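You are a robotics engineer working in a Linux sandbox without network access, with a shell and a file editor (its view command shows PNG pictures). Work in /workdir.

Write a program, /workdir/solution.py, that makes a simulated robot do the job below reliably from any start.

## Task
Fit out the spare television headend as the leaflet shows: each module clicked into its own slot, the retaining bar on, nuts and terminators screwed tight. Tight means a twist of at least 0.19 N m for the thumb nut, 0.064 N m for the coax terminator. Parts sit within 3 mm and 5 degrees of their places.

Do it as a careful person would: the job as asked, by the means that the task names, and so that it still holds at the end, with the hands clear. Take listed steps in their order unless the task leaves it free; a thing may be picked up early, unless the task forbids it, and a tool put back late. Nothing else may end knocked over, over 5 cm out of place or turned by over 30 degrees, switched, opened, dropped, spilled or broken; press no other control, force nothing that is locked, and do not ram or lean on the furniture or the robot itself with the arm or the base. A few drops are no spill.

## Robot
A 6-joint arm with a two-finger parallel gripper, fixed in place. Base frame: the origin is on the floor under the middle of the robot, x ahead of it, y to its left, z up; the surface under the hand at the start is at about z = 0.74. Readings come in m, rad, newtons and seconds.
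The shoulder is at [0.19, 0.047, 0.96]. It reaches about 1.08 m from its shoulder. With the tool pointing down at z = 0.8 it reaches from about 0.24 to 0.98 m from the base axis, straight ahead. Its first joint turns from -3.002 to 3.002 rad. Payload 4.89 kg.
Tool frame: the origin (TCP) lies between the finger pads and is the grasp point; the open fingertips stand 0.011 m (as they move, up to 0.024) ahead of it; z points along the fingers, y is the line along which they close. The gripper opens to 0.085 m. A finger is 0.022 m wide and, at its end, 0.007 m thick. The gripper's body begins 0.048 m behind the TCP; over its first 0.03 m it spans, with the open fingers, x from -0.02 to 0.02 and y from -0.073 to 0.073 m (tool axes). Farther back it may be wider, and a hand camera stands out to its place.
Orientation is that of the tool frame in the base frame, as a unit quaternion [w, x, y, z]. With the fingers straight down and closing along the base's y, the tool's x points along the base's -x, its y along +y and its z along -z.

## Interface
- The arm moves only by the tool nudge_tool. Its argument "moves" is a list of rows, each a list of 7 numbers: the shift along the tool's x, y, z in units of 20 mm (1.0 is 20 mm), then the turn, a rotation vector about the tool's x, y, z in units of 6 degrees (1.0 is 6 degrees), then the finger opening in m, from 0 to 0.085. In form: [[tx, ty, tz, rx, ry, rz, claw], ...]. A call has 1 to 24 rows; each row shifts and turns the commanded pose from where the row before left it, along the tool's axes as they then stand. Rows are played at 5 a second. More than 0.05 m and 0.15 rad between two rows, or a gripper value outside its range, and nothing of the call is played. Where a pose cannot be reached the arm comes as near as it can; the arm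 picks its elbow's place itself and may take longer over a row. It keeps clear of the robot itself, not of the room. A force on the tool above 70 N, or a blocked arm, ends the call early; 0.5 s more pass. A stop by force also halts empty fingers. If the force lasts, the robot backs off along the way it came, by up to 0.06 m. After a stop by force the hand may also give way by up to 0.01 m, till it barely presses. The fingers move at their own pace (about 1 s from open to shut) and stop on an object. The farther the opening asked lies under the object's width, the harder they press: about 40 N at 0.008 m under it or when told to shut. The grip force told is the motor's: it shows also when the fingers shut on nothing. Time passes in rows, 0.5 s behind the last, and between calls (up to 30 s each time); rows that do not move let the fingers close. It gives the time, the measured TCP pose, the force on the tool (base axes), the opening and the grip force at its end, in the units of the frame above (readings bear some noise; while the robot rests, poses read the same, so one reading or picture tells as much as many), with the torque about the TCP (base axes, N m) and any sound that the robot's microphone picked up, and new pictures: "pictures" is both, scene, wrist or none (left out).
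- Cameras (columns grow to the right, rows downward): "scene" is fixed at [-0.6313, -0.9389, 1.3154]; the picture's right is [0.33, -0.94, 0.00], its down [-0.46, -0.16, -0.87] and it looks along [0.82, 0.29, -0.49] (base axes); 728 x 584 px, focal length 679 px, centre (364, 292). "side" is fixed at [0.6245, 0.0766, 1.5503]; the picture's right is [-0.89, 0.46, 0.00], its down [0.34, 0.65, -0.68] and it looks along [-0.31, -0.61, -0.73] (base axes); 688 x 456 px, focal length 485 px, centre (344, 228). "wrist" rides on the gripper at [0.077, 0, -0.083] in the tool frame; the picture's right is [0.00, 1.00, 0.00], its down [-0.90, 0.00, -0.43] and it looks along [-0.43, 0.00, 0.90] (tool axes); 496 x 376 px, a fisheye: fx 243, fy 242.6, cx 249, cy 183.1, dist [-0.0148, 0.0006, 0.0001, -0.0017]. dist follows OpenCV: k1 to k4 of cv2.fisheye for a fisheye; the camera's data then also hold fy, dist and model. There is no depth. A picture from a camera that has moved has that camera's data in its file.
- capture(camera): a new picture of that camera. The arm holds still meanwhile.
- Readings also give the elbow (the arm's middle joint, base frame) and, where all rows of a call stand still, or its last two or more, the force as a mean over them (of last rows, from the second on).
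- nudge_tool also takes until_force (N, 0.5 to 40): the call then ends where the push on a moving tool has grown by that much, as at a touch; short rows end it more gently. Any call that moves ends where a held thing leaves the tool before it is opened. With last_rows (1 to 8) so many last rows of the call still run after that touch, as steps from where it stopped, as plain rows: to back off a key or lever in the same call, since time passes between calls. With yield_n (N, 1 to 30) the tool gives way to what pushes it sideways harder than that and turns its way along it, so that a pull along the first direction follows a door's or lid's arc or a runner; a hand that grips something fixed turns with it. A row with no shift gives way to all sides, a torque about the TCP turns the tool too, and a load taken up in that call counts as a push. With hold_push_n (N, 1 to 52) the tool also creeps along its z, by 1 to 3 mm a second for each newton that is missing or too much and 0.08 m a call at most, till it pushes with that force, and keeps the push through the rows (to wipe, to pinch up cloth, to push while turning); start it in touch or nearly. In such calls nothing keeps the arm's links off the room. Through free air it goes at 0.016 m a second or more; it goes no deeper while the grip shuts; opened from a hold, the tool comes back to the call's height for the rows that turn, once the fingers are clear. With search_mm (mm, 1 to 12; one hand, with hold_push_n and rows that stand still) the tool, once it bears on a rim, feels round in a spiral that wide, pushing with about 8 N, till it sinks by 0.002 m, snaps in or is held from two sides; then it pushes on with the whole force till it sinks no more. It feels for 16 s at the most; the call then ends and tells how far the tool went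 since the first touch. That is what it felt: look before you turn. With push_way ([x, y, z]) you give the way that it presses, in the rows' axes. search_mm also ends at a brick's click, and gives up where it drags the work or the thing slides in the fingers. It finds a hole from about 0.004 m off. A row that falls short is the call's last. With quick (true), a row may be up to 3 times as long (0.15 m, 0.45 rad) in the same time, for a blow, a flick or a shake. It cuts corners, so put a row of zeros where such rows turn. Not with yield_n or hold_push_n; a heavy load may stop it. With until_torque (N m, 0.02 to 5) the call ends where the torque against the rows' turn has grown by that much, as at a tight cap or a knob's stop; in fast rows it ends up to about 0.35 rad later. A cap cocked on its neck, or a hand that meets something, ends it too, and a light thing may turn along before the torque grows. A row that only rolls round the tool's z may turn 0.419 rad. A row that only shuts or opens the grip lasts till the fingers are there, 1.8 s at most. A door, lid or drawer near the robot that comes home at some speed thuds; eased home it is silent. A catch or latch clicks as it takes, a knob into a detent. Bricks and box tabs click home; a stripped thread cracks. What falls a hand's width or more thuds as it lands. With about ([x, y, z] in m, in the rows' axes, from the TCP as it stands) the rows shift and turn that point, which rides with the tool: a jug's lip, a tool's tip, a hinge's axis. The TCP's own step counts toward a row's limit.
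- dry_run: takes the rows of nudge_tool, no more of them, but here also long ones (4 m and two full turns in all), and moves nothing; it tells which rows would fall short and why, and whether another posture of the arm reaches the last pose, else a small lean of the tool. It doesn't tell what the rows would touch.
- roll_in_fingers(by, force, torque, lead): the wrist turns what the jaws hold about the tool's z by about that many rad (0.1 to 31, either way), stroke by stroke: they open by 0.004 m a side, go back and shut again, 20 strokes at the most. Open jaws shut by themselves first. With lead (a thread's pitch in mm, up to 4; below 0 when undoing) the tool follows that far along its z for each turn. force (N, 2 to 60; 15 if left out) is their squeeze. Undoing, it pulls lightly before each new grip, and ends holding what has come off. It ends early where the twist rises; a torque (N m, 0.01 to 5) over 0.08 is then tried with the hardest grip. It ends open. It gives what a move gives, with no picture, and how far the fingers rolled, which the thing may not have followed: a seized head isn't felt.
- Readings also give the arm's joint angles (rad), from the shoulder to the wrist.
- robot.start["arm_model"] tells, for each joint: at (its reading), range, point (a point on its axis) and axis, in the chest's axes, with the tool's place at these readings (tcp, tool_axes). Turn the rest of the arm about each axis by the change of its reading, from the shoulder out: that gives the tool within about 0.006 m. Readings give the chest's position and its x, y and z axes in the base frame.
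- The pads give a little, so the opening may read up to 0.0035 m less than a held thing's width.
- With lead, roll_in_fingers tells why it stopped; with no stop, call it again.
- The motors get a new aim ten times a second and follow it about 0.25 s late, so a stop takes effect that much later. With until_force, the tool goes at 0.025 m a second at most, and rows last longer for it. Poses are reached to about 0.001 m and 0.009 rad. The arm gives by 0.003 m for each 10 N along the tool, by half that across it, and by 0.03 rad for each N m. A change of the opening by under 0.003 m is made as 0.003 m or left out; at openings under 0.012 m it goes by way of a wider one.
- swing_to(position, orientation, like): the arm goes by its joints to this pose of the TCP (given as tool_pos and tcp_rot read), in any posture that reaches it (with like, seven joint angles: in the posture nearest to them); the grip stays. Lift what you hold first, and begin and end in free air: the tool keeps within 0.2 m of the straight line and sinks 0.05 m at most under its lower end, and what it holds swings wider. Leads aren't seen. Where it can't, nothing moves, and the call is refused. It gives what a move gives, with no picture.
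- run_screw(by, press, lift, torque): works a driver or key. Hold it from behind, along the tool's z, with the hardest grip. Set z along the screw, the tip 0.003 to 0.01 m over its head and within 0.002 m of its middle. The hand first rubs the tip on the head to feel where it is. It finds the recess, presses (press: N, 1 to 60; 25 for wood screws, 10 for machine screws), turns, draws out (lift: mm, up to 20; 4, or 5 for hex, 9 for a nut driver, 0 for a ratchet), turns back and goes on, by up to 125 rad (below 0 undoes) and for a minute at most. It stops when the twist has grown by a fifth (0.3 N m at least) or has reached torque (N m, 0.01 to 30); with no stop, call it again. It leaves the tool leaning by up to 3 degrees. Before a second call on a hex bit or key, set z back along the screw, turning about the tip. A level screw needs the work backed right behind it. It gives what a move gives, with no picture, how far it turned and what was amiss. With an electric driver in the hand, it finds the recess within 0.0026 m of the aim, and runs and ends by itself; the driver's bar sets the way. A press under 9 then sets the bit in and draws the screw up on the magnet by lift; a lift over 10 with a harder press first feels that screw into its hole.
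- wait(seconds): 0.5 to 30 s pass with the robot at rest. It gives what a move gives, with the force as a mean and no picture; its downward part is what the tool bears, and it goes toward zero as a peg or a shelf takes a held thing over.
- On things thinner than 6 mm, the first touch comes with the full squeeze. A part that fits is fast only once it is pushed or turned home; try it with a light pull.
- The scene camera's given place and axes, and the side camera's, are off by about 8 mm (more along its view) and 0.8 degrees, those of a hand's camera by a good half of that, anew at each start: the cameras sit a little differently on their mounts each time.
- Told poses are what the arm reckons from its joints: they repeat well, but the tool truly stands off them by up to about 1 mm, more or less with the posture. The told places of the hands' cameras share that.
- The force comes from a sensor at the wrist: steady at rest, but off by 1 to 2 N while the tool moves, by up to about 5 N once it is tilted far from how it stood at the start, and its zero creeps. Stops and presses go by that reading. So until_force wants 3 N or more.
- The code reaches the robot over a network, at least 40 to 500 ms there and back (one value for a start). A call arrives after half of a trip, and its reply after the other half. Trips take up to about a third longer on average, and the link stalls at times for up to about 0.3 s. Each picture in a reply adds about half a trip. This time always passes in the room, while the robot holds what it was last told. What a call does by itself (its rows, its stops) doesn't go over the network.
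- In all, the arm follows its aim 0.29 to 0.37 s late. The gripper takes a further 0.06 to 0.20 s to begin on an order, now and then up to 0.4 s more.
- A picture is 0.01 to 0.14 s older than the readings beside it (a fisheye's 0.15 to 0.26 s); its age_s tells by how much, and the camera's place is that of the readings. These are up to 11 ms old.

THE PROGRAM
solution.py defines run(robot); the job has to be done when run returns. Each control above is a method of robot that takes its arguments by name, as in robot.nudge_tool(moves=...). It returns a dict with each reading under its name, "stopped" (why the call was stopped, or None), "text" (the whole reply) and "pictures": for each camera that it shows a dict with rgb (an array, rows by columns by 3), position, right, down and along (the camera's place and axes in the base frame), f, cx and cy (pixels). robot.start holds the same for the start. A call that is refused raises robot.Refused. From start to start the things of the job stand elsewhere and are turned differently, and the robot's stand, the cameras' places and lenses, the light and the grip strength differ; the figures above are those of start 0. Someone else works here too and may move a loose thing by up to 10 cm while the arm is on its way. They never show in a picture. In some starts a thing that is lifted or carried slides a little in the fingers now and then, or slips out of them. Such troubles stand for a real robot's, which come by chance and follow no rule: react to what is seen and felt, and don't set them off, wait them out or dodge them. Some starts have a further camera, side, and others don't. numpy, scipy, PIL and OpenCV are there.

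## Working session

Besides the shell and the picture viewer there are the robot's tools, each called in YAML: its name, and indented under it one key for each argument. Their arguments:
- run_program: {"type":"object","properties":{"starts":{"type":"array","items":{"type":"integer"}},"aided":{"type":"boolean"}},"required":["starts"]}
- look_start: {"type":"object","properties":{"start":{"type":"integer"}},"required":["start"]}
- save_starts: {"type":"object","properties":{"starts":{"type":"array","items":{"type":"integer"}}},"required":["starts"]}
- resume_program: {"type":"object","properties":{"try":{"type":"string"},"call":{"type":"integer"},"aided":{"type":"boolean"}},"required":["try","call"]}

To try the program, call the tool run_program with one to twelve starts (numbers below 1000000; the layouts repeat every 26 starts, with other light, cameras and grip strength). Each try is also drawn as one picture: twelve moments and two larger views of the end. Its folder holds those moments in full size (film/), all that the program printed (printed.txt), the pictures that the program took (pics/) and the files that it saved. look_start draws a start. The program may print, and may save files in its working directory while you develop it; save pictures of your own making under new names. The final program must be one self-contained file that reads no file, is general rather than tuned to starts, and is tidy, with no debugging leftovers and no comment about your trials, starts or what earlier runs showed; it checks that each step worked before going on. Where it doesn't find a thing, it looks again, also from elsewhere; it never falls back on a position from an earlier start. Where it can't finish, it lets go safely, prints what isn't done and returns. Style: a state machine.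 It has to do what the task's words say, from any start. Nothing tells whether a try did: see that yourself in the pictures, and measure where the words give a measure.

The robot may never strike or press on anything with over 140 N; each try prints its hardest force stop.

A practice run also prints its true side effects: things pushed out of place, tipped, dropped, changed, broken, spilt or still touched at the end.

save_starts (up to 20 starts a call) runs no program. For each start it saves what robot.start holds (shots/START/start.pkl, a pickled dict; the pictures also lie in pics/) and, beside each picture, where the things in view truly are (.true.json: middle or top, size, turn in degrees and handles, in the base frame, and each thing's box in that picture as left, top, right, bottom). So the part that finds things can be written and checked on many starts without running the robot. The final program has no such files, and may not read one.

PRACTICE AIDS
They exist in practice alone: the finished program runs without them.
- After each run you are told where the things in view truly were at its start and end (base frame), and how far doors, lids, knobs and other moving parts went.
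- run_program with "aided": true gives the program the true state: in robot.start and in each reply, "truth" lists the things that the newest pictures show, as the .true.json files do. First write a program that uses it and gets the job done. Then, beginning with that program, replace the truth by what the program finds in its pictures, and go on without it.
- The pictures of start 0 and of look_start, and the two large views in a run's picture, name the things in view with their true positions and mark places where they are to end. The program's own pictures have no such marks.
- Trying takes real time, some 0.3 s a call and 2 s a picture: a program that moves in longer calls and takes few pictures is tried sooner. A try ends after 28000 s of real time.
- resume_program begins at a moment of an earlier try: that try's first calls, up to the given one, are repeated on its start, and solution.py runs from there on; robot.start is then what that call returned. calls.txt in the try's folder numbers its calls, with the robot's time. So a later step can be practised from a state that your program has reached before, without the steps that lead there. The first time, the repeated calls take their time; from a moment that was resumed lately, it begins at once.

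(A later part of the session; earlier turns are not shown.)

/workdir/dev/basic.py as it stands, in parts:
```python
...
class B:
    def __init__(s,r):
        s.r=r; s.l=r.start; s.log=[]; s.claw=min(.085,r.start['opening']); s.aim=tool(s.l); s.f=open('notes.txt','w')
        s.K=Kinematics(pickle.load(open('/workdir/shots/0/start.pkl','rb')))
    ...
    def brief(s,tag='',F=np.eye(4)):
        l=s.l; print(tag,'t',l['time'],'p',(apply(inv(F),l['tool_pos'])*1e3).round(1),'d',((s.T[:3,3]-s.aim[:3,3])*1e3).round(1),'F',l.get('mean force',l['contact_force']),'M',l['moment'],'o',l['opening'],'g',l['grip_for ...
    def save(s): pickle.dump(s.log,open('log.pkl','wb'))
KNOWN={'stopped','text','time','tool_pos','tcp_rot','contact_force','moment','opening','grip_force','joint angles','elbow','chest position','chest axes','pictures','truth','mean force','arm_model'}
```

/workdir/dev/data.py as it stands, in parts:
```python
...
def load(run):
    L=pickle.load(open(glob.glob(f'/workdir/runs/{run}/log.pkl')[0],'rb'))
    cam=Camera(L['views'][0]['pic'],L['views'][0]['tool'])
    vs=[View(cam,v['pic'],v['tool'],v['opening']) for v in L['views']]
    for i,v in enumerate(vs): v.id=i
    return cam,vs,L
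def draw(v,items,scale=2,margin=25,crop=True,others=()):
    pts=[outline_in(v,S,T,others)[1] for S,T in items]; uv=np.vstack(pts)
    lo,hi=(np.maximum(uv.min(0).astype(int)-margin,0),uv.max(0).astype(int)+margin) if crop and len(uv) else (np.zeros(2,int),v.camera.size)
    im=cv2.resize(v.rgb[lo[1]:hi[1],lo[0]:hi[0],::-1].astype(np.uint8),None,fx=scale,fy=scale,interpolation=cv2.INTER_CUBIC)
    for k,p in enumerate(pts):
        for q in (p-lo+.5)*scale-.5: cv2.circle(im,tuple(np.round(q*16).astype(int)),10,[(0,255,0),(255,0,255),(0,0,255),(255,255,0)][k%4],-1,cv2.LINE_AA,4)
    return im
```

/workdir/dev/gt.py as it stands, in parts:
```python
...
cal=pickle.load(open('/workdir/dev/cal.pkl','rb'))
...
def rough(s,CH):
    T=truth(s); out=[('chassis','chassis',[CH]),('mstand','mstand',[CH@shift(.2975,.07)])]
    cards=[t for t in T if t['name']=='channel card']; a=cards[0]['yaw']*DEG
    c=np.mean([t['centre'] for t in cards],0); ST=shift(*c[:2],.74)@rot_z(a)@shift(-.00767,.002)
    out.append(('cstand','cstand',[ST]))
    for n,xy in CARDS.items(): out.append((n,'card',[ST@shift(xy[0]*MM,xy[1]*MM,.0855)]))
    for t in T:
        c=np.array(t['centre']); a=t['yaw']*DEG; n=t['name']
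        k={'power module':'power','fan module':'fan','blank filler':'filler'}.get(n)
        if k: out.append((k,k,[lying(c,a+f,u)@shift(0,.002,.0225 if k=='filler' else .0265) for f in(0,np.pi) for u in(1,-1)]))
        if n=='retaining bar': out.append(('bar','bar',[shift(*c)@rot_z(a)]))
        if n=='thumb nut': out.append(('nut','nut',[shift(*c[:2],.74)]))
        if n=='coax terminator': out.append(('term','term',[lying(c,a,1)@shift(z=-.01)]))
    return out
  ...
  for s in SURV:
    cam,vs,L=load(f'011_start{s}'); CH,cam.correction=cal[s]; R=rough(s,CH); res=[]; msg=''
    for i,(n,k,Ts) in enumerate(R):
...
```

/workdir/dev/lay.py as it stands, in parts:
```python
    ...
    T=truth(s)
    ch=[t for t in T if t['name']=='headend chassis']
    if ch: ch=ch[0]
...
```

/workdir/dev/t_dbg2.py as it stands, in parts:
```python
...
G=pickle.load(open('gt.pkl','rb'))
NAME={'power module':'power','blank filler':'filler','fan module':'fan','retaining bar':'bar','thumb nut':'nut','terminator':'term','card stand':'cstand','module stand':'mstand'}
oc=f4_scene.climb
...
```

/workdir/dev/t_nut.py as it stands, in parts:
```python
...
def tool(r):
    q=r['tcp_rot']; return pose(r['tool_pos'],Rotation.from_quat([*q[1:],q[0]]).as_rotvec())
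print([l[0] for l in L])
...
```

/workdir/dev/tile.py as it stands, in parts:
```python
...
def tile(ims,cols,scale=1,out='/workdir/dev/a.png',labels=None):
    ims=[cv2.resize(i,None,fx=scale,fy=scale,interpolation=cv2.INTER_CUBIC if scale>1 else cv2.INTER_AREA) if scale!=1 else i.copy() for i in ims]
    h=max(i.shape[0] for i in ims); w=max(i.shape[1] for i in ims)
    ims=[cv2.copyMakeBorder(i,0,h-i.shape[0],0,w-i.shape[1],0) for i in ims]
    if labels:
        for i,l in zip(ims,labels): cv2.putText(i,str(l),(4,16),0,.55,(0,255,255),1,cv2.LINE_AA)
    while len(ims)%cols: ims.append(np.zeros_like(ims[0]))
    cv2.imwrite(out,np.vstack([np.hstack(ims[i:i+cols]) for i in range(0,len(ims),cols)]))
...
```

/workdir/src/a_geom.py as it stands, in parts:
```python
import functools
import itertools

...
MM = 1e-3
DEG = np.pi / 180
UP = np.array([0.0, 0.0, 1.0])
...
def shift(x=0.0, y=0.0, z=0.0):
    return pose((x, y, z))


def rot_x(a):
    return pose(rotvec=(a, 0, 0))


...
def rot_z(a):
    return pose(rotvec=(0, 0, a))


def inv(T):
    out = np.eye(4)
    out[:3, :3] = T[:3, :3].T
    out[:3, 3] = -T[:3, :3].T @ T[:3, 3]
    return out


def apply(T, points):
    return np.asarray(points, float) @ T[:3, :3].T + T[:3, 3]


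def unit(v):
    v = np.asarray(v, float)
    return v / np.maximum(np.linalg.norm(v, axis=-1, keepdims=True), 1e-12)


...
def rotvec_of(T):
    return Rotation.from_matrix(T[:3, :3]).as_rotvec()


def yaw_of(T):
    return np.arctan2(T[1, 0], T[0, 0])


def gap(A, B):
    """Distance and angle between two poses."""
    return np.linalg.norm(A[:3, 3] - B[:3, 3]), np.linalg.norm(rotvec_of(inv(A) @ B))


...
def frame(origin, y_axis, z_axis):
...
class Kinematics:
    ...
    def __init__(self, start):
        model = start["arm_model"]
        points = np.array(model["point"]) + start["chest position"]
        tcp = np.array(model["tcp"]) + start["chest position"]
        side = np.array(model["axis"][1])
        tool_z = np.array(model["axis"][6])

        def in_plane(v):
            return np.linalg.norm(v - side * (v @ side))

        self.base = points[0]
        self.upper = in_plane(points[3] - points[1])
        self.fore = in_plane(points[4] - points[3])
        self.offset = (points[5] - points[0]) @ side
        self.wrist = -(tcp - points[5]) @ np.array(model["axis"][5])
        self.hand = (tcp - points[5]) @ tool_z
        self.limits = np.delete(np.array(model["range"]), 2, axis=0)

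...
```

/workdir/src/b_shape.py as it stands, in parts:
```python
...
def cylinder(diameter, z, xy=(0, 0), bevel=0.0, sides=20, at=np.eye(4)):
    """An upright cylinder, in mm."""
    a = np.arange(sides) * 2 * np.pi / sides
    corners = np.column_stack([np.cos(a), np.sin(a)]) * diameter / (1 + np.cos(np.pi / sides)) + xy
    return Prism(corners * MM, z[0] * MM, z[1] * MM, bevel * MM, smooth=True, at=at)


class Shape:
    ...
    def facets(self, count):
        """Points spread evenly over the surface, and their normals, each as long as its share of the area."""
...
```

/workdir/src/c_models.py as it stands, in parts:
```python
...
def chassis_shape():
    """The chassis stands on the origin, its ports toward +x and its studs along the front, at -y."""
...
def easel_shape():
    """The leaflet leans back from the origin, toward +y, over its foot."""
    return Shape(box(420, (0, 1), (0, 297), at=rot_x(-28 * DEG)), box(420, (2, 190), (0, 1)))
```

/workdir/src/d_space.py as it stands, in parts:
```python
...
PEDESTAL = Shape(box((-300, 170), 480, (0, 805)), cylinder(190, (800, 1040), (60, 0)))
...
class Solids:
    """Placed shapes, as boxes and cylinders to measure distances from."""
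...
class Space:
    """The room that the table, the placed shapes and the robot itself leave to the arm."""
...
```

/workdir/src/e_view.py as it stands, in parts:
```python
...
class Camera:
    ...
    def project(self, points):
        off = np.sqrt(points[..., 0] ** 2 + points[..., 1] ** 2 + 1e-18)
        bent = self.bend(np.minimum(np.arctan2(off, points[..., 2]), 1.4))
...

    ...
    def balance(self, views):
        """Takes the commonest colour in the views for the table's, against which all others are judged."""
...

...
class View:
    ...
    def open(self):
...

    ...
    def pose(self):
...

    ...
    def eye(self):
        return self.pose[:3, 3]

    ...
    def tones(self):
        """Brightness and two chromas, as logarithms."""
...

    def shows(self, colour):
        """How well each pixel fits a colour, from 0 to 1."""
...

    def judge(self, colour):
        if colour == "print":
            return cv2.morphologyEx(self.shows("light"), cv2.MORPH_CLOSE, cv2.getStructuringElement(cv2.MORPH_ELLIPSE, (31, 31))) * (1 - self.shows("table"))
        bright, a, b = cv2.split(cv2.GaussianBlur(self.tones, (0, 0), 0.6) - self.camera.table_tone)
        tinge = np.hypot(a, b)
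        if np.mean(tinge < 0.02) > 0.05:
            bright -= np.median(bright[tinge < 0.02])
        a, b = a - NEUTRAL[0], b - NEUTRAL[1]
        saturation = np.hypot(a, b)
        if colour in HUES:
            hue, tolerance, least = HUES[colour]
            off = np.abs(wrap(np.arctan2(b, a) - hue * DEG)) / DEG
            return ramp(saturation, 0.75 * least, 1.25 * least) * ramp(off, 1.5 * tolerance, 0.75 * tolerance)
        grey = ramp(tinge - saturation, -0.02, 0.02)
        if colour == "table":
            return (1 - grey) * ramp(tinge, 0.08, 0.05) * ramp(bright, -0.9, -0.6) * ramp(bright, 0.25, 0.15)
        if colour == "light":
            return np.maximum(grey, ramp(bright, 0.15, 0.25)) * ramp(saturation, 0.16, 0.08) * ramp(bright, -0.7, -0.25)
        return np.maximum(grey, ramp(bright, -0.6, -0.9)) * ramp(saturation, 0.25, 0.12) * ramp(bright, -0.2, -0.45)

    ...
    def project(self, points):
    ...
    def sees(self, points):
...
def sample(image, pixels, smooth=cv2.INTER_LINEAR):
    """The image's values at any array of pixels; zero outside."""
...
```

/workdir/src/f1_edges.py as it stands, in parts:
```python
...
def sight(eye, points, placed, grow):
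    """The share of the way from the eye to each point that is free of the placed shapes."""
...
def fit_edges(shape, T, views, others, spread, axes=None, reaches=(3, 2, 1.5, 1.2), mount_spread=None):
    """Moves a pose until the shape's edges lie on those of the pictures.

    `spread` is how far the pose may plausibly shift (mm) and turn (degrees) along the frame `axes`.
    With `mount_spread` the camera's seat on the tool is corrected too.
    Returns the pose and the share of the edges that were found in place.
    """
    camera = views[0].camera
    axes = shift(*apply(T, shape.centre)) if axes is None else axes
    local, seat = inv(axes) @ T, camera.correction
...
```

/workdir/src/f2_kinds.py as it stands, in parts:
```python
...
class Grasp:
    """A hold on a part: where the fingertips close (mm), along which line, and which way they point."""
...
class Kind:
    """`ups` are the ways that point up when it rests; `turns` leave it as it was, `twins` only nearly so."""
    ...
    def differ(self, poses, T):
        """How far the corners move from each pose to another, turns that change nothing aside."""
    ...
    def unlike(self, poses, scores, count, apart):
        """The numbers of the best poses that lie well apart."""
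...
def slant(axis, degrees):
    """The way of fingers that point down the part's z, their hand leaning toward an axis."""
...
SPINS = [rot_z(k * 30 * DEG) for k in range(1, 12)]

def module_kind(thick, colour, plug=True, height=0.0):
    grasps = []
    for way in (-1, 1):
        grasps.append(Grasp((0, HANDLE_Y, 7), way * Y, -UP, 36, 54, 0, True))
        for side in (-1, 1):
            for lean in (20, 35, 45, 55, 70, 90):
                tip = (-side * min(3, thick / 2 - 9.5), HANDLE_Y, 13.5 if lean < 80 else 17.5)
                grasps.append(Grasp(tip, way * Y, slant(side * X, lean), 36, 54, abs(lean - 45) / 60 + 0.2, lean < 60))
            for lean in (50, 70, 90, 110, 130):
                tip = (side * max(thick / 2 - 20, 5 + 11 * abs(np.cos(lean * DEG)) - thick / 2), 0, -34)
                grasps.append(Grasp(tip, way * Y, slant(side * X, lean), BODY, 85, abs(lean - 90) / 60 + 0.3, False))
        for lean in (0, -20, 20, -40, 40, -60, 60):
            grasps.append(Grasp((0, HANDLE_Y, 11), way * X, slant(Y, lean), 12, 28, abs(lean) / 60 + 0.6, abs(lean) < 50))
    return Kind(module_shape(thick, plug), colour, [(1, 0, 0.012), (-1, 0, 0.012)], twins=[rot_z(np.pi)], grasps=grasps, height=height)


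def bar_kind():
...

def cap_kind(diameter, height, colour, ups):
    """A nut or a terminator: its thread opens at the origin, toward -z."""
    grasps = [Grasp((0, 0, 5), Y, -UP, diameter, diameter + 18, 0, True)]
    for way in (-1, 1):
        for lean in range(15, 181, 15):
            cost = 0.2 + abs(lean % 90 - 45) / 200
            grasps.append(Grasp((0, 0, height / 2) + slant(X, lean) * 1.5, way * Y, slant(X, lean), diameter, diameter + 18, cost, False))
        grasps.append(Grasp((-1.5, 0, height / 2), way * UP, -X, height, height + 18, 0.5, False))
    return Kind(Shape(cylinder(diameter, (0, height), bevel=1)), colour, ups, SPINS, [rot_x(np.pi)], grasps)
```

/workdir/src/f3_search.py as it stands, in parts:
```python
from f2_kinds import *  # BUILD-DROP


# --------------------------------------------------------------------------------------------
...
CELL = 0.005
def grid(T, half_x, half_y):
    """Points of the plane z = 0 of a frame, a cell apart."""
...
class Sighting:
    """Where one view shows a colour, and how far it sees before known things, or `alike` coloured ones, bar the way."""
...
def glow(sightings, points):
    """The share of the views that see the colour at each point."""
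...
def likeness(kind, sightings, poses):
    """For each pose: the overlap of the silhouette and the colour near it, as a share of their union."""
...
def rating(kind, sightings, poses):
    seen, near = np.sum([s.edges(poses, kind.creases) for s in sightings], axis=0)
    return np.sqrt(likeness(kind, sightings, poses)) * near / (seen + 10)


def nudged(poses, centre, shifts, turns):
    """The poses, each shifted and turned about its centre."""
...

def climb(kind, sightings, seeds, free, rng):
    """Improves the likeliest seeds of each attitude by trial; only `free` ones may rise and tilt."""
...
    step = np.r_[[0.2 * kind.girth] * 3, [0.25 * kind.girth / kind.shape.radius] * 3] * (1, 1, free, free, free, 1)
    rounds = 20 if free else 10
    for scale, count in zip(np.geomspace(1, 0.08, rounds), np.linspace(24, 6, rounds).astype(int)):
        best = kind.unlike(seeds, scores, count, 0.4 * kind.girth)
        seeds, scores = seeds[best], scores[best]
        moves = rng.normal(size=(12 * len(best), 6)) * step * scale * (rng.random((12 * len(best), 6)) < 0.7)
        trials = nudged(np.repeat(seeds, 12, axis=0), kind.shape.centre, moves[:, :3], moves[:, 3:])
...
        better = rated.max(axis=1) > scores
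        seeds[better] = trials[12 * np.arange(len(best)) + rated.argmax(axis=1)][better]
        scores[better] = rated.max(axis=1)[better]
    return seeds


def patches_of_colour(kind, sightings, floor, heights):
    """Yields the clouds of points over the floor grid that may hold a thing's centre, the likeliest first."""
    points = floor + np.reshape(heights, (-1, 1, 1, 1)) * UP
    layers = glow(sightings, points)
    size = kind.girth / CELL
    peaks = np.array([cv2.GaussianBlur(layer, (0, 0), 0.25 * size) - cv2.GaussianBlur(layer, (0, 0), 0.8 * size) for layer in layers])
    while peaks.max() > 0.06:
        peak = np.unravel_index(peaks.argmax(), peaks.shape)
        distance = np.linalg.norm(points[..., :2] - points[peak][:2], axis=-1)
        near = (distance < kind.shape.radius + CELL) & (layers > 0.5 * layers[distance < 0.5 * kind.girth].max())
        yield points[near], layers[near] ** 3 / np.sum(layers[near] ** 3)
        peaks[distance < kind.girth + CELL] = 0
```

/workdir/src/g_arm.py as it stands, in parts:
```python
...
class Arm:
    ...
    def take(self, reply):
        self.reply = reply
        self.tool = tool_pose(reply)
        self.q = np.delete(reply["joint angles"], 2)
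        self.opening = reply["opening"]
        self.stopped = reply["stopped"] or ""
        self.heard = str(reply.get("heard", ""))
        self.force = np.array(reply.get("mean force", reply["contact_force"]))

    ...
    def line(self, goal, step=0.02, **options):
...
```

View /workdir/dev/a.png

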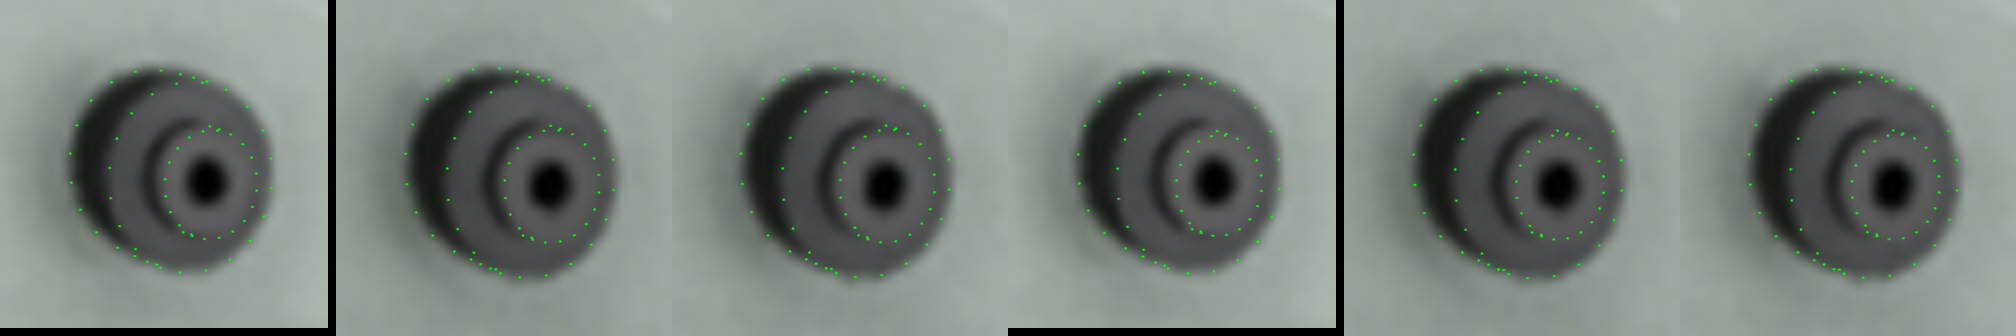

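```bash
cd /workdir/src; python3 - <<'EOF'
s=open('f2_kinds.py').read()
s=s[:s.index("def cap_kind")]+'''def cap_kind(shape, colour, ups):
    """A nut or a terminator: its thread opens at the origin, toward -z."""
    width, height = round(2 * shape.high[0] / MM), shape.high[2] / MM
    grasps = [Grasp((0, 0, 4.5), Y, -UP, width, width + 18, 0, True)]
    for way in (-1, 1):
        for lean in (15, 30, 45, 60, 75, 90, 105, 120, 135, 150, 165, 180):
            low = 11 * np.sin(lean * DEG) + 2.5
            tip = (max(-4, 11 * abs(np.cos(lean * DEG)) + 2.5 - width / 2), 0, np.interp(lean, (89, 91), (low, height - low)))
            grasps.append(Grasp(tip, way * Y, slant(X, lean), width, width + 18, 0.2 + abs(lean % 90 - 45) / 200, False))
        for depth in (-3, 0, 3):
            grasps.append(Grasp((depth, 0, height / 2), way * UP, -X, height, height + 18, 0.6 + depth / 20, False))
    return Kind(shape, colour, ups, SPINS, [rot_x(np.pi)], grasps)
'''
open('f2_kinds.py','w').write(s)

s=open('e_view.py').read()
i=s.index('        if colour == "print":'); j=s.index('        bright, a, b = cv2.split')
s=s[:i]+s[j:]
open('e_view.py','w').write(s)

s=open('f3_search.py').read()
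s=s.replace("return np.sqrt(likeness(kind, sightings, poses)) * near / (seen + 10)","return np.sqrt(likeness(kind, sightings, poses) + 0.05) * near / (seen + 10)")
old=s[s.index("def climb("):s.index("def patches_of_colour")]
new='''SLIDING, TUMBLING, PINCHED = (1, 1, 0, 0, 0, 1), (1, 1, 1, 1, 1, 1), (1, 0, 1, 0, 1, 0)


def climb(kind, sightings, seeds, freedom, rng, axes=np.eye(3)):
    """Improves the likeliest seeds of each attitude by trial, with the given shifts and turns along the axes."""
    scores = np.concatenate([rating(kind, sightings, part) for part in np.array_split(seeds, len(seeds) // 200 + 1)])
    step = np.repeat([0.2 * kind.girth, 0.25 * kind.girth / kind.shape.radius], 3) * freedom
    rounds = 3 * sum(freedom) + 1
    for scale, count in zip(np.geomspace(1, 0.08, rounds), np.linspace(20, 6, rounds).astype(int)):
        best = kind.unlike(seeds, scores, count, 0.4 * kind.girth)
        seeds, scores = seeds[best], scores[best]
        moves = rng.normal(size=(12 * len(best), 6)) * step * scale * (rng.random((12 * len(best), 6)) < 0.7)
        trials = nudged(np.repeat(seeds, 12, axis=0), kind.shape.centre, moves[:, :3] @ axes.T, moves[:, 3:] @ axes.T)
        rated = rating(kind, sightings, trials).reshape(-1, 12)
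        better = rated.max(axis=1) > scores
        seeds[better] = trials[12 * np.arange(len(best)) + rated.argmax(axis=1)][better]
        scores[better] = rated.max(axis=1)[better]
    return seeds


'''
s=s.replace(old,new)
open('f3_search.py','w').write(s)
EOF
cat > f4_scene.py <<'EOF'
from f3_search import *  # BUILD-DROP


# --------------------------------------------------------------------------------------------
# What is known of the table and the things on it
# --------------------------------------------------------------------------------------------
class Thing:
    """A part has a `seat` in the chassis's frame. The `pose` is None while its place is unknown."""

    def __init__(self, name, kind, seat=None, thread=None):
        self.name, self.kind, self.shape, self.seat, self.thread = name, kind, kind.shape, seat, thread
        self.pose = None
        self.done = False
        self.setbacks = 0

    @property
    def centre(self):
        return apply(self.pose, self.shape.centre)

    @property
    def is_module(self):
        return bool(self.kind.twins) and not self.kind.round


Thread = collections.namedtuple("Thread", "pitch torque top")  # mm, N m, and the height of the stud or port in mm


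def parts_list():
    """The parts in the leaflet's order."""
    def at(x, y=0, z=PLATE):
        return shift(x * MM, y * MM, z * MM)

    def card(colour, x):
        return Thing(f"{colour} card", module_kind(22, "light" if colour == "white" else colour, (IN_POCKET - BODY - 8) * MM), at(x))

    nut = cap_kind(Shape(cylinder(25, (5, 17), bevel=0.7), cylinder(14, (0, 5.5))), "dark", [UP, -UP, X])
    terminator = cap_kind(Shape(cylinder(15, (0, 20), bevel=0.7)), "brass", [UP, -UP, X])
    return [Thing("power module", module_kind(44, "light"), at(-136)),
            card("orange", -99), card("blue", -73), card("white", -47), card("green", -21), card("purple", 5), card("yellow", 31),
            Thing("blank filler", module_kind(22, "dark", plug=False), at(57)),
            Thing("fan module", module_kind(34, "teal"), at(89)),
            Thing("retaining bar", bar_kind(), at(np.mean(STUDS), STUD_Y, WASHER_TOP + BAR_HEIGHT / 2)),
            *[Thing(f"{side} thumb nut", nut, at(x, STUD_Y, WASHER_TOP + BAR_HEIGHT), Thread(1.0, 0.25, STUD_TOP))
              for side, x in zip(("left", "right"), STUDS)],
            *[Thing(f"{side} terminator", terminator, at(PORT_X, y, 95), Thread(0.8, 0.09, PORT_TOP))
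              for side, y in zip(("front", "rear"), PORTS)]]


Fit = collections.namedtuple("Fit", "merit pose")  # the merit runs from 0 to 1
SURE, FAIR = 0.72, 0.55


def best_fit(*fits):
    return max(fits, key=lambda fit: fit.merit)


class Scene:
    def __init__(self):
        half_turn = [rot_z(np.pi)]
        self.table = 0.74
        self.chassis = Thing("chassis", Kind(chassis_shape(), "red"))
        self.easel = Thing("leaflet", Kind(easel_shape(), "light"))
        self.card_stand = Thing("card stand", Kind(Shape(box(180, 220, (0, 36))), "wood", turns=half_turn))
        self.module_stand = Thing("module stand", Kind(Shape(box(131, 110, (0, 36))), "wood", turns=half_turn))
        self.holders = [self.chassis, self.card_stand, self.module_stand]
        self.parts = parts_list()
        self.things = [*self.holders, self.easel, *self.parts]
        self.floor = self.bare = None  # a grid over the table, and the distance of each of its points from clutter or an edge
        self.limits = [(Shape(box(3000, 3000, (0, 275))), shift(z=self.table))]  # what the arm stays out of, besides the things
        self.clutter = []
        self.rng = np.random.default_rng(0)

    def placed(self, *without):
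        return [(thing.shape, thing.pose) for thing in self.things if thing.pose is not None and thing not in without]

    def space(self, kinematics, *without):
        clutter = [(shape, T) for shape, T in self.clutter
                   if all(part.pose is None or np.linalg.norm((part.centre - T[:3, 3])[:2]) > part.shape.radius + 0.03 for part in self.parts)]
        return Space(kinematics, self.table, self.placed(*without) + self.limits + clutter)

    def seat(self, part):
        return self.chassis.pose @ part.seat

    def put_chassis(self, T):
        self.chassis.pose = T
        for part in self.parts:
            if part.done:
                part.pose = self.seat(part)

    # ---- finding things ----

    def sighting(self, thing, view):
        others = [other for other in self.things if other is not thing and other.pose is not None]
        alike = [(other.shape, other.pose) for other in others if other.kind.colour == thing.kind.colour]
        return Sighting(view, thing.kind.colour, self.placed(thing), alike)

    def views_of(self, thing, point, views, count=5):
        """The views that show the surroundings of a point best."""
        points = point + 0.5 * (thing.shape.bounds - thing.shape.centre) * (1, 1, 0)
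        shown = [np.mean(view.sees(points) & (sight(view.eye, points, self.placed(thing), 0) > 0.95)) for view in views]
        worth = [share / (0.2 + np.linalg.norm(view.eye - point)) for share, view in zip(shown, views)]
        return [views[i] for i in np.argsort(worth)[::-1][:count] if shown[i] > 0.2]

    def sunk(self, thing, T, *without):
        """How deep a thing would reach into the table or into others."""
        points = apply(T, thing.kind.facets[0])
        room = Solids(self.placed(thing, *without) + [(PEDESTAL, np.eye(4))]).room(np.column_stack([points, 0 * points[:, 0]]))
        return -min(room, points[:, 2].min() - self.table)

    def refine(self, thing, poses, sightings, spread=(4, 4, 0.4, 0.3, 0.3, 4)):
        """Fits the edges, from the likeliest of the poses and of their twins."""
        kind, views = thing.kind, [s.view for s in sightings]
        poses = np.array([*poses, *[kind.flipped(T, turn) for T in poses for turn in kind.twins]])
        scores = rating(kind, sightings, poses)
        fits = []
        for i in kind.unlike(poses, scores, 3, 0.1 * kind.girth):
            if scores[i] >= 0.8 * scores.max():
                T, support = fit_edges(thing.shape, poses[i], views, self.placed(thing), spread, reaches=(5, 3, 2, 1.5, 1.2))
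                if thing.seat is not None and self.sunk(thing, T, *self.holders * (T[2, 2] > 0.9)) > 4.5 * MM:
                    support /= 2
                fits.append(Fit(np.sqrt(support * likeness(kind, sightings, [T])[0]), T))
        return best_fit(*fits)

    def find(self, thing, views, floor, tossed=False):
        """Seeks a thing over a floor grid; a `tossed` one also on top of other things."""
        kind, rng, centre = thing.kind, self.rng, thing.shape.centre
        sightings = {view: self.sighting(thing, view) for view in views}
        heights = np.arange(0.008, 0.18, 0.012) if tossed else np.unique([round(apply(T, centre)[2], 3) for T in kind.found_as])
        best = Fit(0.0, None)
        for cloud, odds in itertools.islice(patches_of_colour(kind, list(sightings.values()), floor, heights), 4):
            near = [sightings[view] for view in self.views_of(thing, odds @ cloud, views)]
            if len(near) < 2:
                continue
            count = 110 * int(kind.shape.radius / kind.girth + 3)
            centres = rng.choice(cloud, count, p=odds) + rng.normal(size=(count, 3)) * CELL / 2
            rests = np.array(kind.found_as)[rng.integers(len(kind.found_as), size=count)]
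            seeds = nudged(rests, centre, centres * (1, 1, 0) + self.table * UP, rng.uniform(-np.pi, np.pi, (count, 1)) * UP)
            poses = climb(kind, near, seeds, SLIDING, rng)
            best = best_fit(best, self.refine(thing, poses, near))
            if best.merit < SURE and thing.seat is not None:
                turns = rng.normal(size=(count, 3)) * rng.random((count, 1)) ** 2
                tumbled = nudged(seeds, centre, centres - seeds[:, :3] @ np.r_[centre, 1], turns)
                fit = self.refine(thing, climb(kind, near, np.vstack([poses, tumbled]), TUMBLING, rng), near, (4, 4, 4, 5, 5, 5))
                best = best_fit(best, Fit(fit.merit - 0.04, fit.pose))
            if best.merit > (FAIR if thing.seat is None else 0.65):
                break
        trace_fit("find", thing, best, views, self)  # BUILD-DROP
        return best

    def follow(self, thing, views):
        """Measures a thing where it was, or else seeks it near by. Tells whether it was found."""
        spread = (4, 4, 1.5, 2, 2, 4) if thing.seat is not None else (4, 4, 0.4, 0.3, 0.3, 4)
        fit = self.refine(thing, [thing.pose], [self.sighting(thing, view) for view in views], spread)
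        trace_fit("follow", thing, fit, views, self)  # BUILD-DROP
        if fit.merit < SURE:
            reach = 0.12 + thing.shape.radius
            other = self.find(thing, views, grid(shift(*thing.centre[:2], self.table), reach, reach), tossed=thing.setbacks > 0)
            fit = best_fit(fit, Fit(other.merit - 0.03, other.pose))
        if fit.merit > FAIR:
            thing.pose = fit.pose
        return fit.merit > FAIR

    def find_cards(self, views):
        """Tells the cards in the stand's pockets apart by the colour of their tops."""
        cards = [part for part in self.parts if part.name.endswith("card") and part.pose is None]
        pockets = [self.card_stand.pose @ shift(x * MM, y * MM, IN_POCKET * MM) for x, y in POCKETS]
        top = np.array([(0, y, FLANGE) for y in (-40, -30, -20, 37)] + [(0, y, HANDLE_TOP) for y in (-3, 0, 3)]) * MM
        for card in cards:
            shares = glow([Sighting(view, card.kind.colour) for view in views], np.array([apply(T, top) for T in pockets])).mean(axis=1)
            card.pose = pockets[shares.argmax()] if shares.max() > 0.3 else None
        for card in cards:
            if card.pose is not None:
                fit = self.refine(card, [card.pose], [self.sighting(card, view) for view in views])
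                trace_fit("pocket", card, fit, views, self)  # BUILD-DROP
                card.pose = fit.pose if fit.merit > 0.45 else None

    def turn_ports_right(self, views):
        """Tells the chassis's ends apart: the plate is closed at the end of the ports."""
        plate = np.array([(x, y, PLATE) for x in (125, 135, 145) for y in (-20, 0, 20)]) * MM
        sightings = [Sighting(view, "red") for view in views]
        ways = [self.chassis.pose, self.chassis.pose @ rot_z(np.pi)]
        self.put_chassis(max(ways, key=lambda T: glow(sightings, apply(T, plate)).mean()))

    def calibrate(self, views):
        """Fits the chassis, the table's height and the camera's seat on the hand together."""
        T, support = fit_edges(self.chassis.shape, self.chassis.pose, views, self.placed(self.chassis), (10, 10, 10, 0.01, 0.01, 3),
                               reaches=(8, 6, 5, 4, 3, 2, 1.5, 1.2), mount_spread=(4, 4, 4, 1, 1, 1))
        trace_fit("calibrate", self.chassis, Fit(support, T), views, self)  # BUILD-DROP
        self.put_chassis(T)
        self.table = T[2, 3]
        return support > 0.55

    def hole_contrast(self, cap, T, views):
        """How much darker than its rim the middle of the end at the origin of T looks; None if no view shows it."""
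        angles = np.arange(12) * 30 * DEG
        ring = np.column_stack([np.cos(angles), np.sin(angles), 0 * angles])
        hole, rim = apply(T, MM * ring), apply(T, ring * 5.8 * MM)
        contrasts = []
        for view in views:
            if -T[:3, 2] @ unit(view.eye - T[:3, 3]) > 0.45 and view.sees(rim).all() and sight(view.eye, hole, self.placed(cap), 0).min() > 0.98:
                bright = view.tones[..., 0]
                contrasts.append(np.median(sample(bright, view.project(rim))) - np.median(sample(bright, view.project(hole))))
        return np.mean(contrasts) if contrasts else None

    def orient(self, cap, views):
        """Tells the open end of a nut or terminator by its dark hole. Tells whether either end was seen."""
        flipped = cap.kind.flipped(cap.pose, cap.kind.twins[0])
        here, there = self.hole_contrast(cap, cap.pose, views), self.hole_contrast(cap, flipped, views)
        note(f"  hole {here} {there}")  # BUILD-DROP
        if (HOLE if here is None else here) < (HOLE if there is None else there):
            cap.pose = flipped
        return here is not None or there is not None

    def in_fingers(self, part, view, expected):
        """The pose of a held part in the tool's frame, measured in one view."""
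        kind, rng, tool = part.kind, self.rng, view.tool
        sightings = [Sighting(view, kind.colour)]
        moves = rng.normal(size=(200, 6)) * np.repeat([6 * MM, 8 * DEG], 3) * PINCHED * rng.random((200, 1))
        start = tool @ expected
        seeds = nudged(np.array([start] * 200), apply(inv(start), tool[:3, 3]), moves[:, :3] @ tool[:3, :3].T, moves[:, 3:] @ tool[:3, :3].T)
        poses = climb(kind, sightings, seeds, PINCHED, rng, tool[:3, :3])
        fits = []
        for T in (start, poses[rating(kind, sightings, poses).argmax()]):
            T, support = fit_edges(part.shape, T, [view], [], (2, 0.4, 2, 0.3, 2, 0.3), tool, reaches=(5, 3, 2, 1.5))
            fits.append(Fit(support, T))
            trace_fit("held", part, fits[-1], [view], self, expected=start)  # BUILD-DROP
        fit = best_fit(fits[0], Fit(fits[1].merit - 0.12, fits[1].pose))
        return inv(tool) @ fit.pose if fit.merit > 0.35 else expected

    # ---- the table top ----

    def map_table(self, views):
        """Finds the table's far edge and the leaflet, by where the table shows bare."""
        plane = self.chassis.pose
        self.floor = grid(plane, 0.85, 0.6)
        shown = [sample(view.shows("table") * view.open, view.project(self.floor)) for view in views]
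        bare = cv2.morphologyEx(np.uint8(np.max(shown, axis=0) > 0.6), cv2.MORPH_OPEN, np.ones((3, 3), np.uint8))
        _, labels, sizes, _ = cv2.connectedComponentsWithStats(bare)
        top = np.argwhere(labels == 1 + sizes[1:, cv2.CC_STAT_AREA].argmax())[:, ::-1].astype(np.int32)
        self.top = cv2.fillConvexPoly(np.zeros_like(bare), cv2.convexHull(top), 1) > 0
        far = apply(inv(plane), self.floor[self.top])[:, 1].max() / MM
        self.limits = [(Shape(box(4000, (far, far + 900), (0, 1500))), plane)]

        half = self.easel.shape.high[0]
        inner = [(x, y, 0) for x in np.linspace(-1, 1, 15) * (half - 0.008) for y in (0.008, 0.03, 0.08)]
        outer = [(x, y, 0) for x in np.linspace(-half, half, 15) for y in (-0.008, -0.03)]
        outer += [(side * (half + x), y, 0) for side in (-1, 1) for x in (0.008, 0.03) for y in (0.01, 0.04, 0.07)]
        blurred = cv2.GaussianBlur(np.float32(bare), (0, 0), 1)
        best = Fit(0.0, None)
        for turn in np.arange(-60, 61, 2) * DEG:
            kernel = np.zeros((121, 121), np.float32)
            for points, sign in ((inner, -1), (outer, 1)):
                x, y, _ = np.round(apply(rot_z(turn), points) / CELL).astype(int).T + 60
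                kernel[y, x] = sign / len(points)
            match = cv2.filter2D(blurred, -1, kernel, borderType=cv2.BORDER_CONSTANT) * self.top
            peak = np.unravel_index(match.argmax(), match.shape)
            best = best_fit(best, Fit(match[peak], shift(*self.floor[peak]) @ rot_z(yaw_of(plane) + turn)))
        trace_fit("footprint", self.easel, best, views, self)  # BUILD-DROP
        if best.merit > FAIR:
            self.easel.pose = fit_edges(self.easel.shape, best.pose, views, self.placed(self.easel), (4, 4, 0.4, 0.1, 0.1, 1))[0]

    def map_clutter(self, views):
        """Marks what stands on the table besides the known things."""
        sightings = [Sighting(view, "table", self.placed()) for view in views]
        seen, bare = np.sum([s.at(apply(s.back, self.floor + 2 * MM * UP)) for s in sightings], axis=0)
        clutter = cv2.morphologyEx(np.uint8((seen > 0.5) & (bare < 0.3) & self.top), cv2.MORPH_OPEN, np.ones((5, 5), np.uint8))
        self.bare = CELL * cv2.distanceTransform(np.uint8(self.top & (clutter == 0)), cv2.DIST_L2, 3)
        self.clutter = []
        for outline in cv2.findContours(clutter, cv2.RETR_EXTERNAL, cv2.CHAIN_APPROX_SIMPLE)[0]:
            middle, size, angle = cv2.minAreaRect(self.floor[outline[:, 0, 1], outline[:, 0, 0], :2].astype(np.float32))
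            if min(size) > 0.035:
                self.clutter.append((Shape(box(size[0] / MM + 10, size[1] / MM + 10, (0, 130))), shift(*middle, self.table) @ rot_z(angle * DEG)))


HOLE = 0.4
EOF
python3 - <<'EOF'
s=open('/workdir/src/a_geom.py').read()
s=s.replace("import functools\n","import collections\nimport functools\n")
open('/workdir/src/a_geom.py','w').write(s)
s=open('/workdir/src/f2_kinds.py').read()
s=s.replace("def module_kind(thick, colour, plug=True, height=0.0):","def module_kind(thick, colour, height=0.0, plug=True):")
open('/workdir/src/f2_kinds.py','w').write(s)
s=open('/workdir/src/f3_search.py').read()
s=s.replace("from f2_kinds import *  # BUILD-DROP\n","from f2_kinds import *  # BUILD-DROP\nfrom tracing import *  # BUILD-DROP\n")
open('/workdir/src/f3_search.py','w').write(s)
EOF
cat > tracing.py <<'EOF'
"""development only: logs calls, pictures and fits"""
import pickle, numpy as np, time, cv2
from a_geom import *
np.set_printoptions(suppress=True,linewidth=200,precision=4)
class LOG:
    f=None; p=None; views=0; calls=0; on=True; truth=None
def note(*a):
    if LOG.on=='print': print(*a); return
    if not LOG.on: return
    if LOG.f is None: LOG.f=open('notes.txt','w')
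    print(*a,file=LOG.f,flush=True)
def dump(**k):
    if LOG.on is not True: return
    if LOG.p is None: LOG.p=open('log.pkl','wb')
    pickle.dump(k,LOG.p); LOG.p.flush()
KNOWN={'stopped','text','time','tool_pos','tcp_rot','contact_force','moment','opening','grip_force','joint angles','elbow','chest position','chest axes','pictures','truth','mean force','arm_model'}
def trace_call(arm,n,opt):
    l=arm.reply; LOG.calls+=1
    d=(arm.tool[:3,3]-arm.aim[:3,3])*1e3; r=rotvec_of(arm.tool@inv(arm.aim))*1e3
    ex={k.replace('the tool went since the first touch','went'):v for k,v in l.items() if k not in KNOWN and not k.startswith(('joints allow','stopped in'))}
    o={k:v for k,v in opt.items() if k not in('pictures','push_way')}
    J=lambda a:str(a.tolist()).replace(' ','')
    note(f"   c{LOG.calls} t{l['time']} n{n} p{J((arm.tool[:3,3]*1e3).round(1))} d{J(d.round(1))} r{J(r.round(0).astype(int))} F{J(arm.force.round(1))} o{l['opening']}",o or '',(l['stopped'] or '')[:130],ex or '')
def trace_view(arm,pic):
    arm.view.id=LOG.views; LOG.views+=1; LOG.truth=arm.reply.get('truth')
    dump(kind='view',id=arm.view.id,pic={k:(cv2.imencode('.png',v)[1] if k=='rgb' else v) for k,v in pic.items()},tool=arm.tool,opening=arm.opening,call=LOG.calls,truth=LOG.truth,t=arm.reply['time'])
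    note(f'   view {arm.view.id}')
TRUE={'card':'channel card','nut':'thumb nut','terminator':'coax terminator','chassis':'headend chassis'}
def trace_fit(how,thing,fit,views,scene,expected=None):
    msg=''
    if fit.pose is not None:
        c=apply(fit.pose,thing.shape.centre)
        if scene.chassis.pose is not None: msg+=f' at{(apply(inv(scene.chassis.pose),c)*1e3).round().astype(int).tolist()} tilt{np.arccos(np.clip(fit.pose[2,2],-1,1))/DEG:.0f}'.replace(', ',',')
        if expected is not None:
            D=inv(views[0].tool)@fit.pose@inv(expected)@views[0].tool; msg+=f' slid{(D[:3,3]*1e3).round(1).tolist()}{(rotvec_of(D)/DEG).round(1).tolist()}'.replace(', ',',')
        elif thing.pose is not None: msg+=f' moved {thing.kind.differ(fit.pose,thing.pose)*1e3:.1f}'
        n=TRUE.get(thing.name.split()[-1],thing.name); ts=[np.array(t['centre'])-c for t in LOG.truth or [] if t['name']==n]
        if ts: msg+=f' TRUE{(min(ts,key=np.linalg.norm)*1e3).round(1).tolist()}'.replace(', ',',')
    note(f'  {how} {thing.name} {fit.merit:.2f}{msg} cpu{time.process_time():.0f}')
    dump(kind='fit',how=how,name=thing.name,merit=fit.merit,pose=fit.pose,expected=expected,views=[v.id for v in views],poses={t.name:t.pose for t in scene.things},table=scene.table,correction=views[0].camera.correction,tone=views[0].camera.table_tone,call=LOG.calls)
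EOF
cd ../dev; cat > t_map.py <<'EOF'
from gt import *
LOG.on='print'
ims=[]
for s in map(int,sys.argv[1:]):
    cam,vs,L=load(f'011_start{s}'); cam.balance(vs[:1]); sc=Scene(); t=time.time()
    f=sc.find(sc.chassis,vs[:3]+vs[9:10],grid(shift(z=.74),1.1,1.1)); sc.chassis.pose=f.pose; sc.turn_ports_right(vs[:3]); print(s,np.array(gap(sc.chassis.pose,cal[s][0])),time.time()-t)
    vs=[vs[0]]+vs[3:]; cam.balance(vs[:9]); sc.calibrate(vs[:9]); sc.map_table(vs[:9]); print(np.array(gap(sc.chassis.pose,cal[s][0])),time.time()-t)
    ims.append(draw(vs[4],sc.placed(),1,crop=False))
tile(ims,4,.75)
EOF
OMP_NUM_THREADS=1 python3 t_map.py 0 1 2 4 5 7 9 10 11 16 22 24
```

```text
  find chassis 0.63 cpu4
0 [0.03  0.007] 2.5981171131134033
  calibrate chassis 0.59 at[0,-6,61] tilt0 moved 6.5 cpu6
  footprint leaflet 0.96 at[-5,369,132] tilt0 cpu8
[0.03  0.007] 6.481436252593994
  find chassis 0.68 cpu10
1 [0.003 0.005] 2.0390148162841797
  calibrate chassis 0.90 at[2,1,61] tilt0 moved 2.9 cpu12
  footprint leaflet 0.93 at[-4,375,131] tilt0 cpu14
[0.001 0.005] 5.407560348510742
  find chassis 0.55 cpu20
2 [0.019 0.021] 5.487635135650635
  calibrate chassis 0.62 at[-9,-5,60] tilt1 moved 11.0 cpu21
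  footprint leaflet 0.92 at[104,393,129] tilt0 cpu22
[0.009 0.02 ] 8.226290702819824
  find chassis 0.62 cpu24
4 [0.003 0.004] 1.4662866592407227
  calibrate chassis 0.84 at[0,3,59] tilt0 moved 3.3 cpu25
  footprint leaflet 0.96 at[-90,335,131] tilt0 cpu27
[0.001 0.003] 4.2896435260772705
  find chassis 0.75 cpu29
5 [0.002 0.003] 1.5915474891662598
  calibrate chassis 0.86 at[0,2,61] tilt0 moved 3.2 cpu30
  footprint leaflet 0.92 at[10,375,131] tilt0 cpu32
[0.002 0.001] 4.455463647842407
  find chassis 0.57 cpu33
7 [0.004 0.011] 1.2408523559570312
  calibrate chassis 0.88 at[3,1,64] tilt1 moved 6.2 cpu35
  footprint leaflet 0.93 at[81,356,130] tilt0 cpu36
[0.006 0.01 ] 4.178237676620483
  find chassis 0.55 cpu40
9 [0.007 0.012] 2.9391283988952637
  calibrate chassis 0.86 at[-2,7,59] tilt0 moved 9.2 cpu41
  footprint leaflet 0.96 at[95,355,131] tilt0 cpu43
[0.001 0.003] 6.055092096328735
  find chassis 0.52 cpu49
10 [0.007 0.028] 5.957879304885864
  calibrate chassis 0.89 at[-4,6,59] tilt0 moved 12.3 cpu51
  footprint leaflet 0.95 at[75,355,131] tilt0 cpu52
[0.    0.003] 9.293927431106567
  find chassis 0.58 cpu54
11 [0.024 3.135] 1.7108912467956543
  calibrate chassis 0.62 at[4,-4,59] tilt0 moved 6.9 cpu56
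  footprint leaflet 0.79 at[-10,30,131] tilt0 cpu58
[0.028 3.14 ] 5.616344213485718
  find chassis 0.64 cpu60
16 [0.004 0.015] 1.6390655040740967
  calibrate chassis 0.80 at[0,2,58] tilt1 moved 2.6 cpu62
  footprint leaflet 0.97 at[-22,389,131] tilt0 cpu64
[0.002 0.015] 5.190070152282715
  find chassis 0.54 cpu70
22 [0.004 0.003] 5.844383001327515
  calibrate chassis 0.88 at[-4,1,61] tilt0 moved 4.3 cpu72
  footprint leaflet 0.93 at[100,395,131] tilt0 cpu73
[0.002 0.003] 9.075872421264648
  find chassis 0.63 cpu78
24 [0.002 0.012] 3.901189088821411
  calibrate chassis 0.85 at[-1,-1,61] tilt0 moved 4.5 cpu79
  footprint leaflet 0.97 at[45,290,131] tilt0 cpu81
[0.003 0.001] 7.024385452270508
```

View /workdir/dev/a.png

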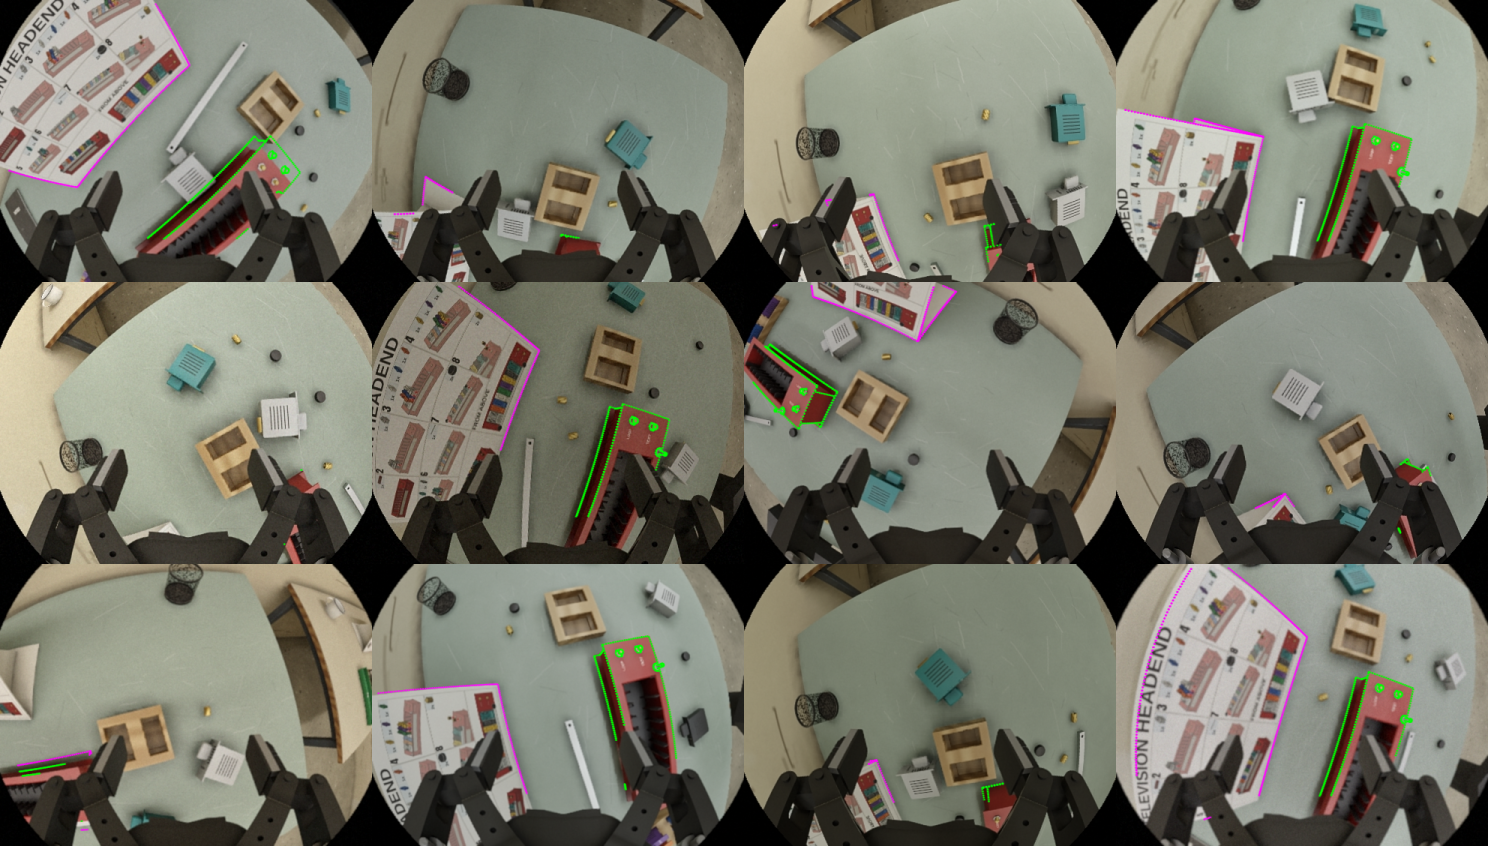

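```bash
cd /workdir/dev; cat > t_bay.py <<'EOF'
from gt import *
ims=[]
for s in(0,5):
    cam,vs,L=load(f'011_start{s}'); CH,cam.correction=cal[s]
    for v in vs[12],vs[15]:
        x,y=np.meshgrid(np.arange(-.2,.2,.0003),np.arange(.06,-.06,-.0003)); im=sample(v.rgb,v.project(apply(CH,np.dstack([x,y,0*x+.091]))),cv2.INTER_CUBIC)[...,::-1].clip(0,255).astype(np.uint8).copy()
        for X_ in(-160,108): cv2.line(im,(int((X_+200)/.3),150),(int((X_+200)/.3),250),(0,255,0))
        for Y_ in(-37,37): 
            for a in range(150,1000,150): cv2.line(im,(a,int((60-Y_)/.3)),(a+40,int((60-Y_)/.3)),(0,255,0))
        ims.append(im)
tile(ims,1,.8)
EOF
OMP_NUM_THREADS=1 python3 t_bay.py
```

```text
(no output)
```

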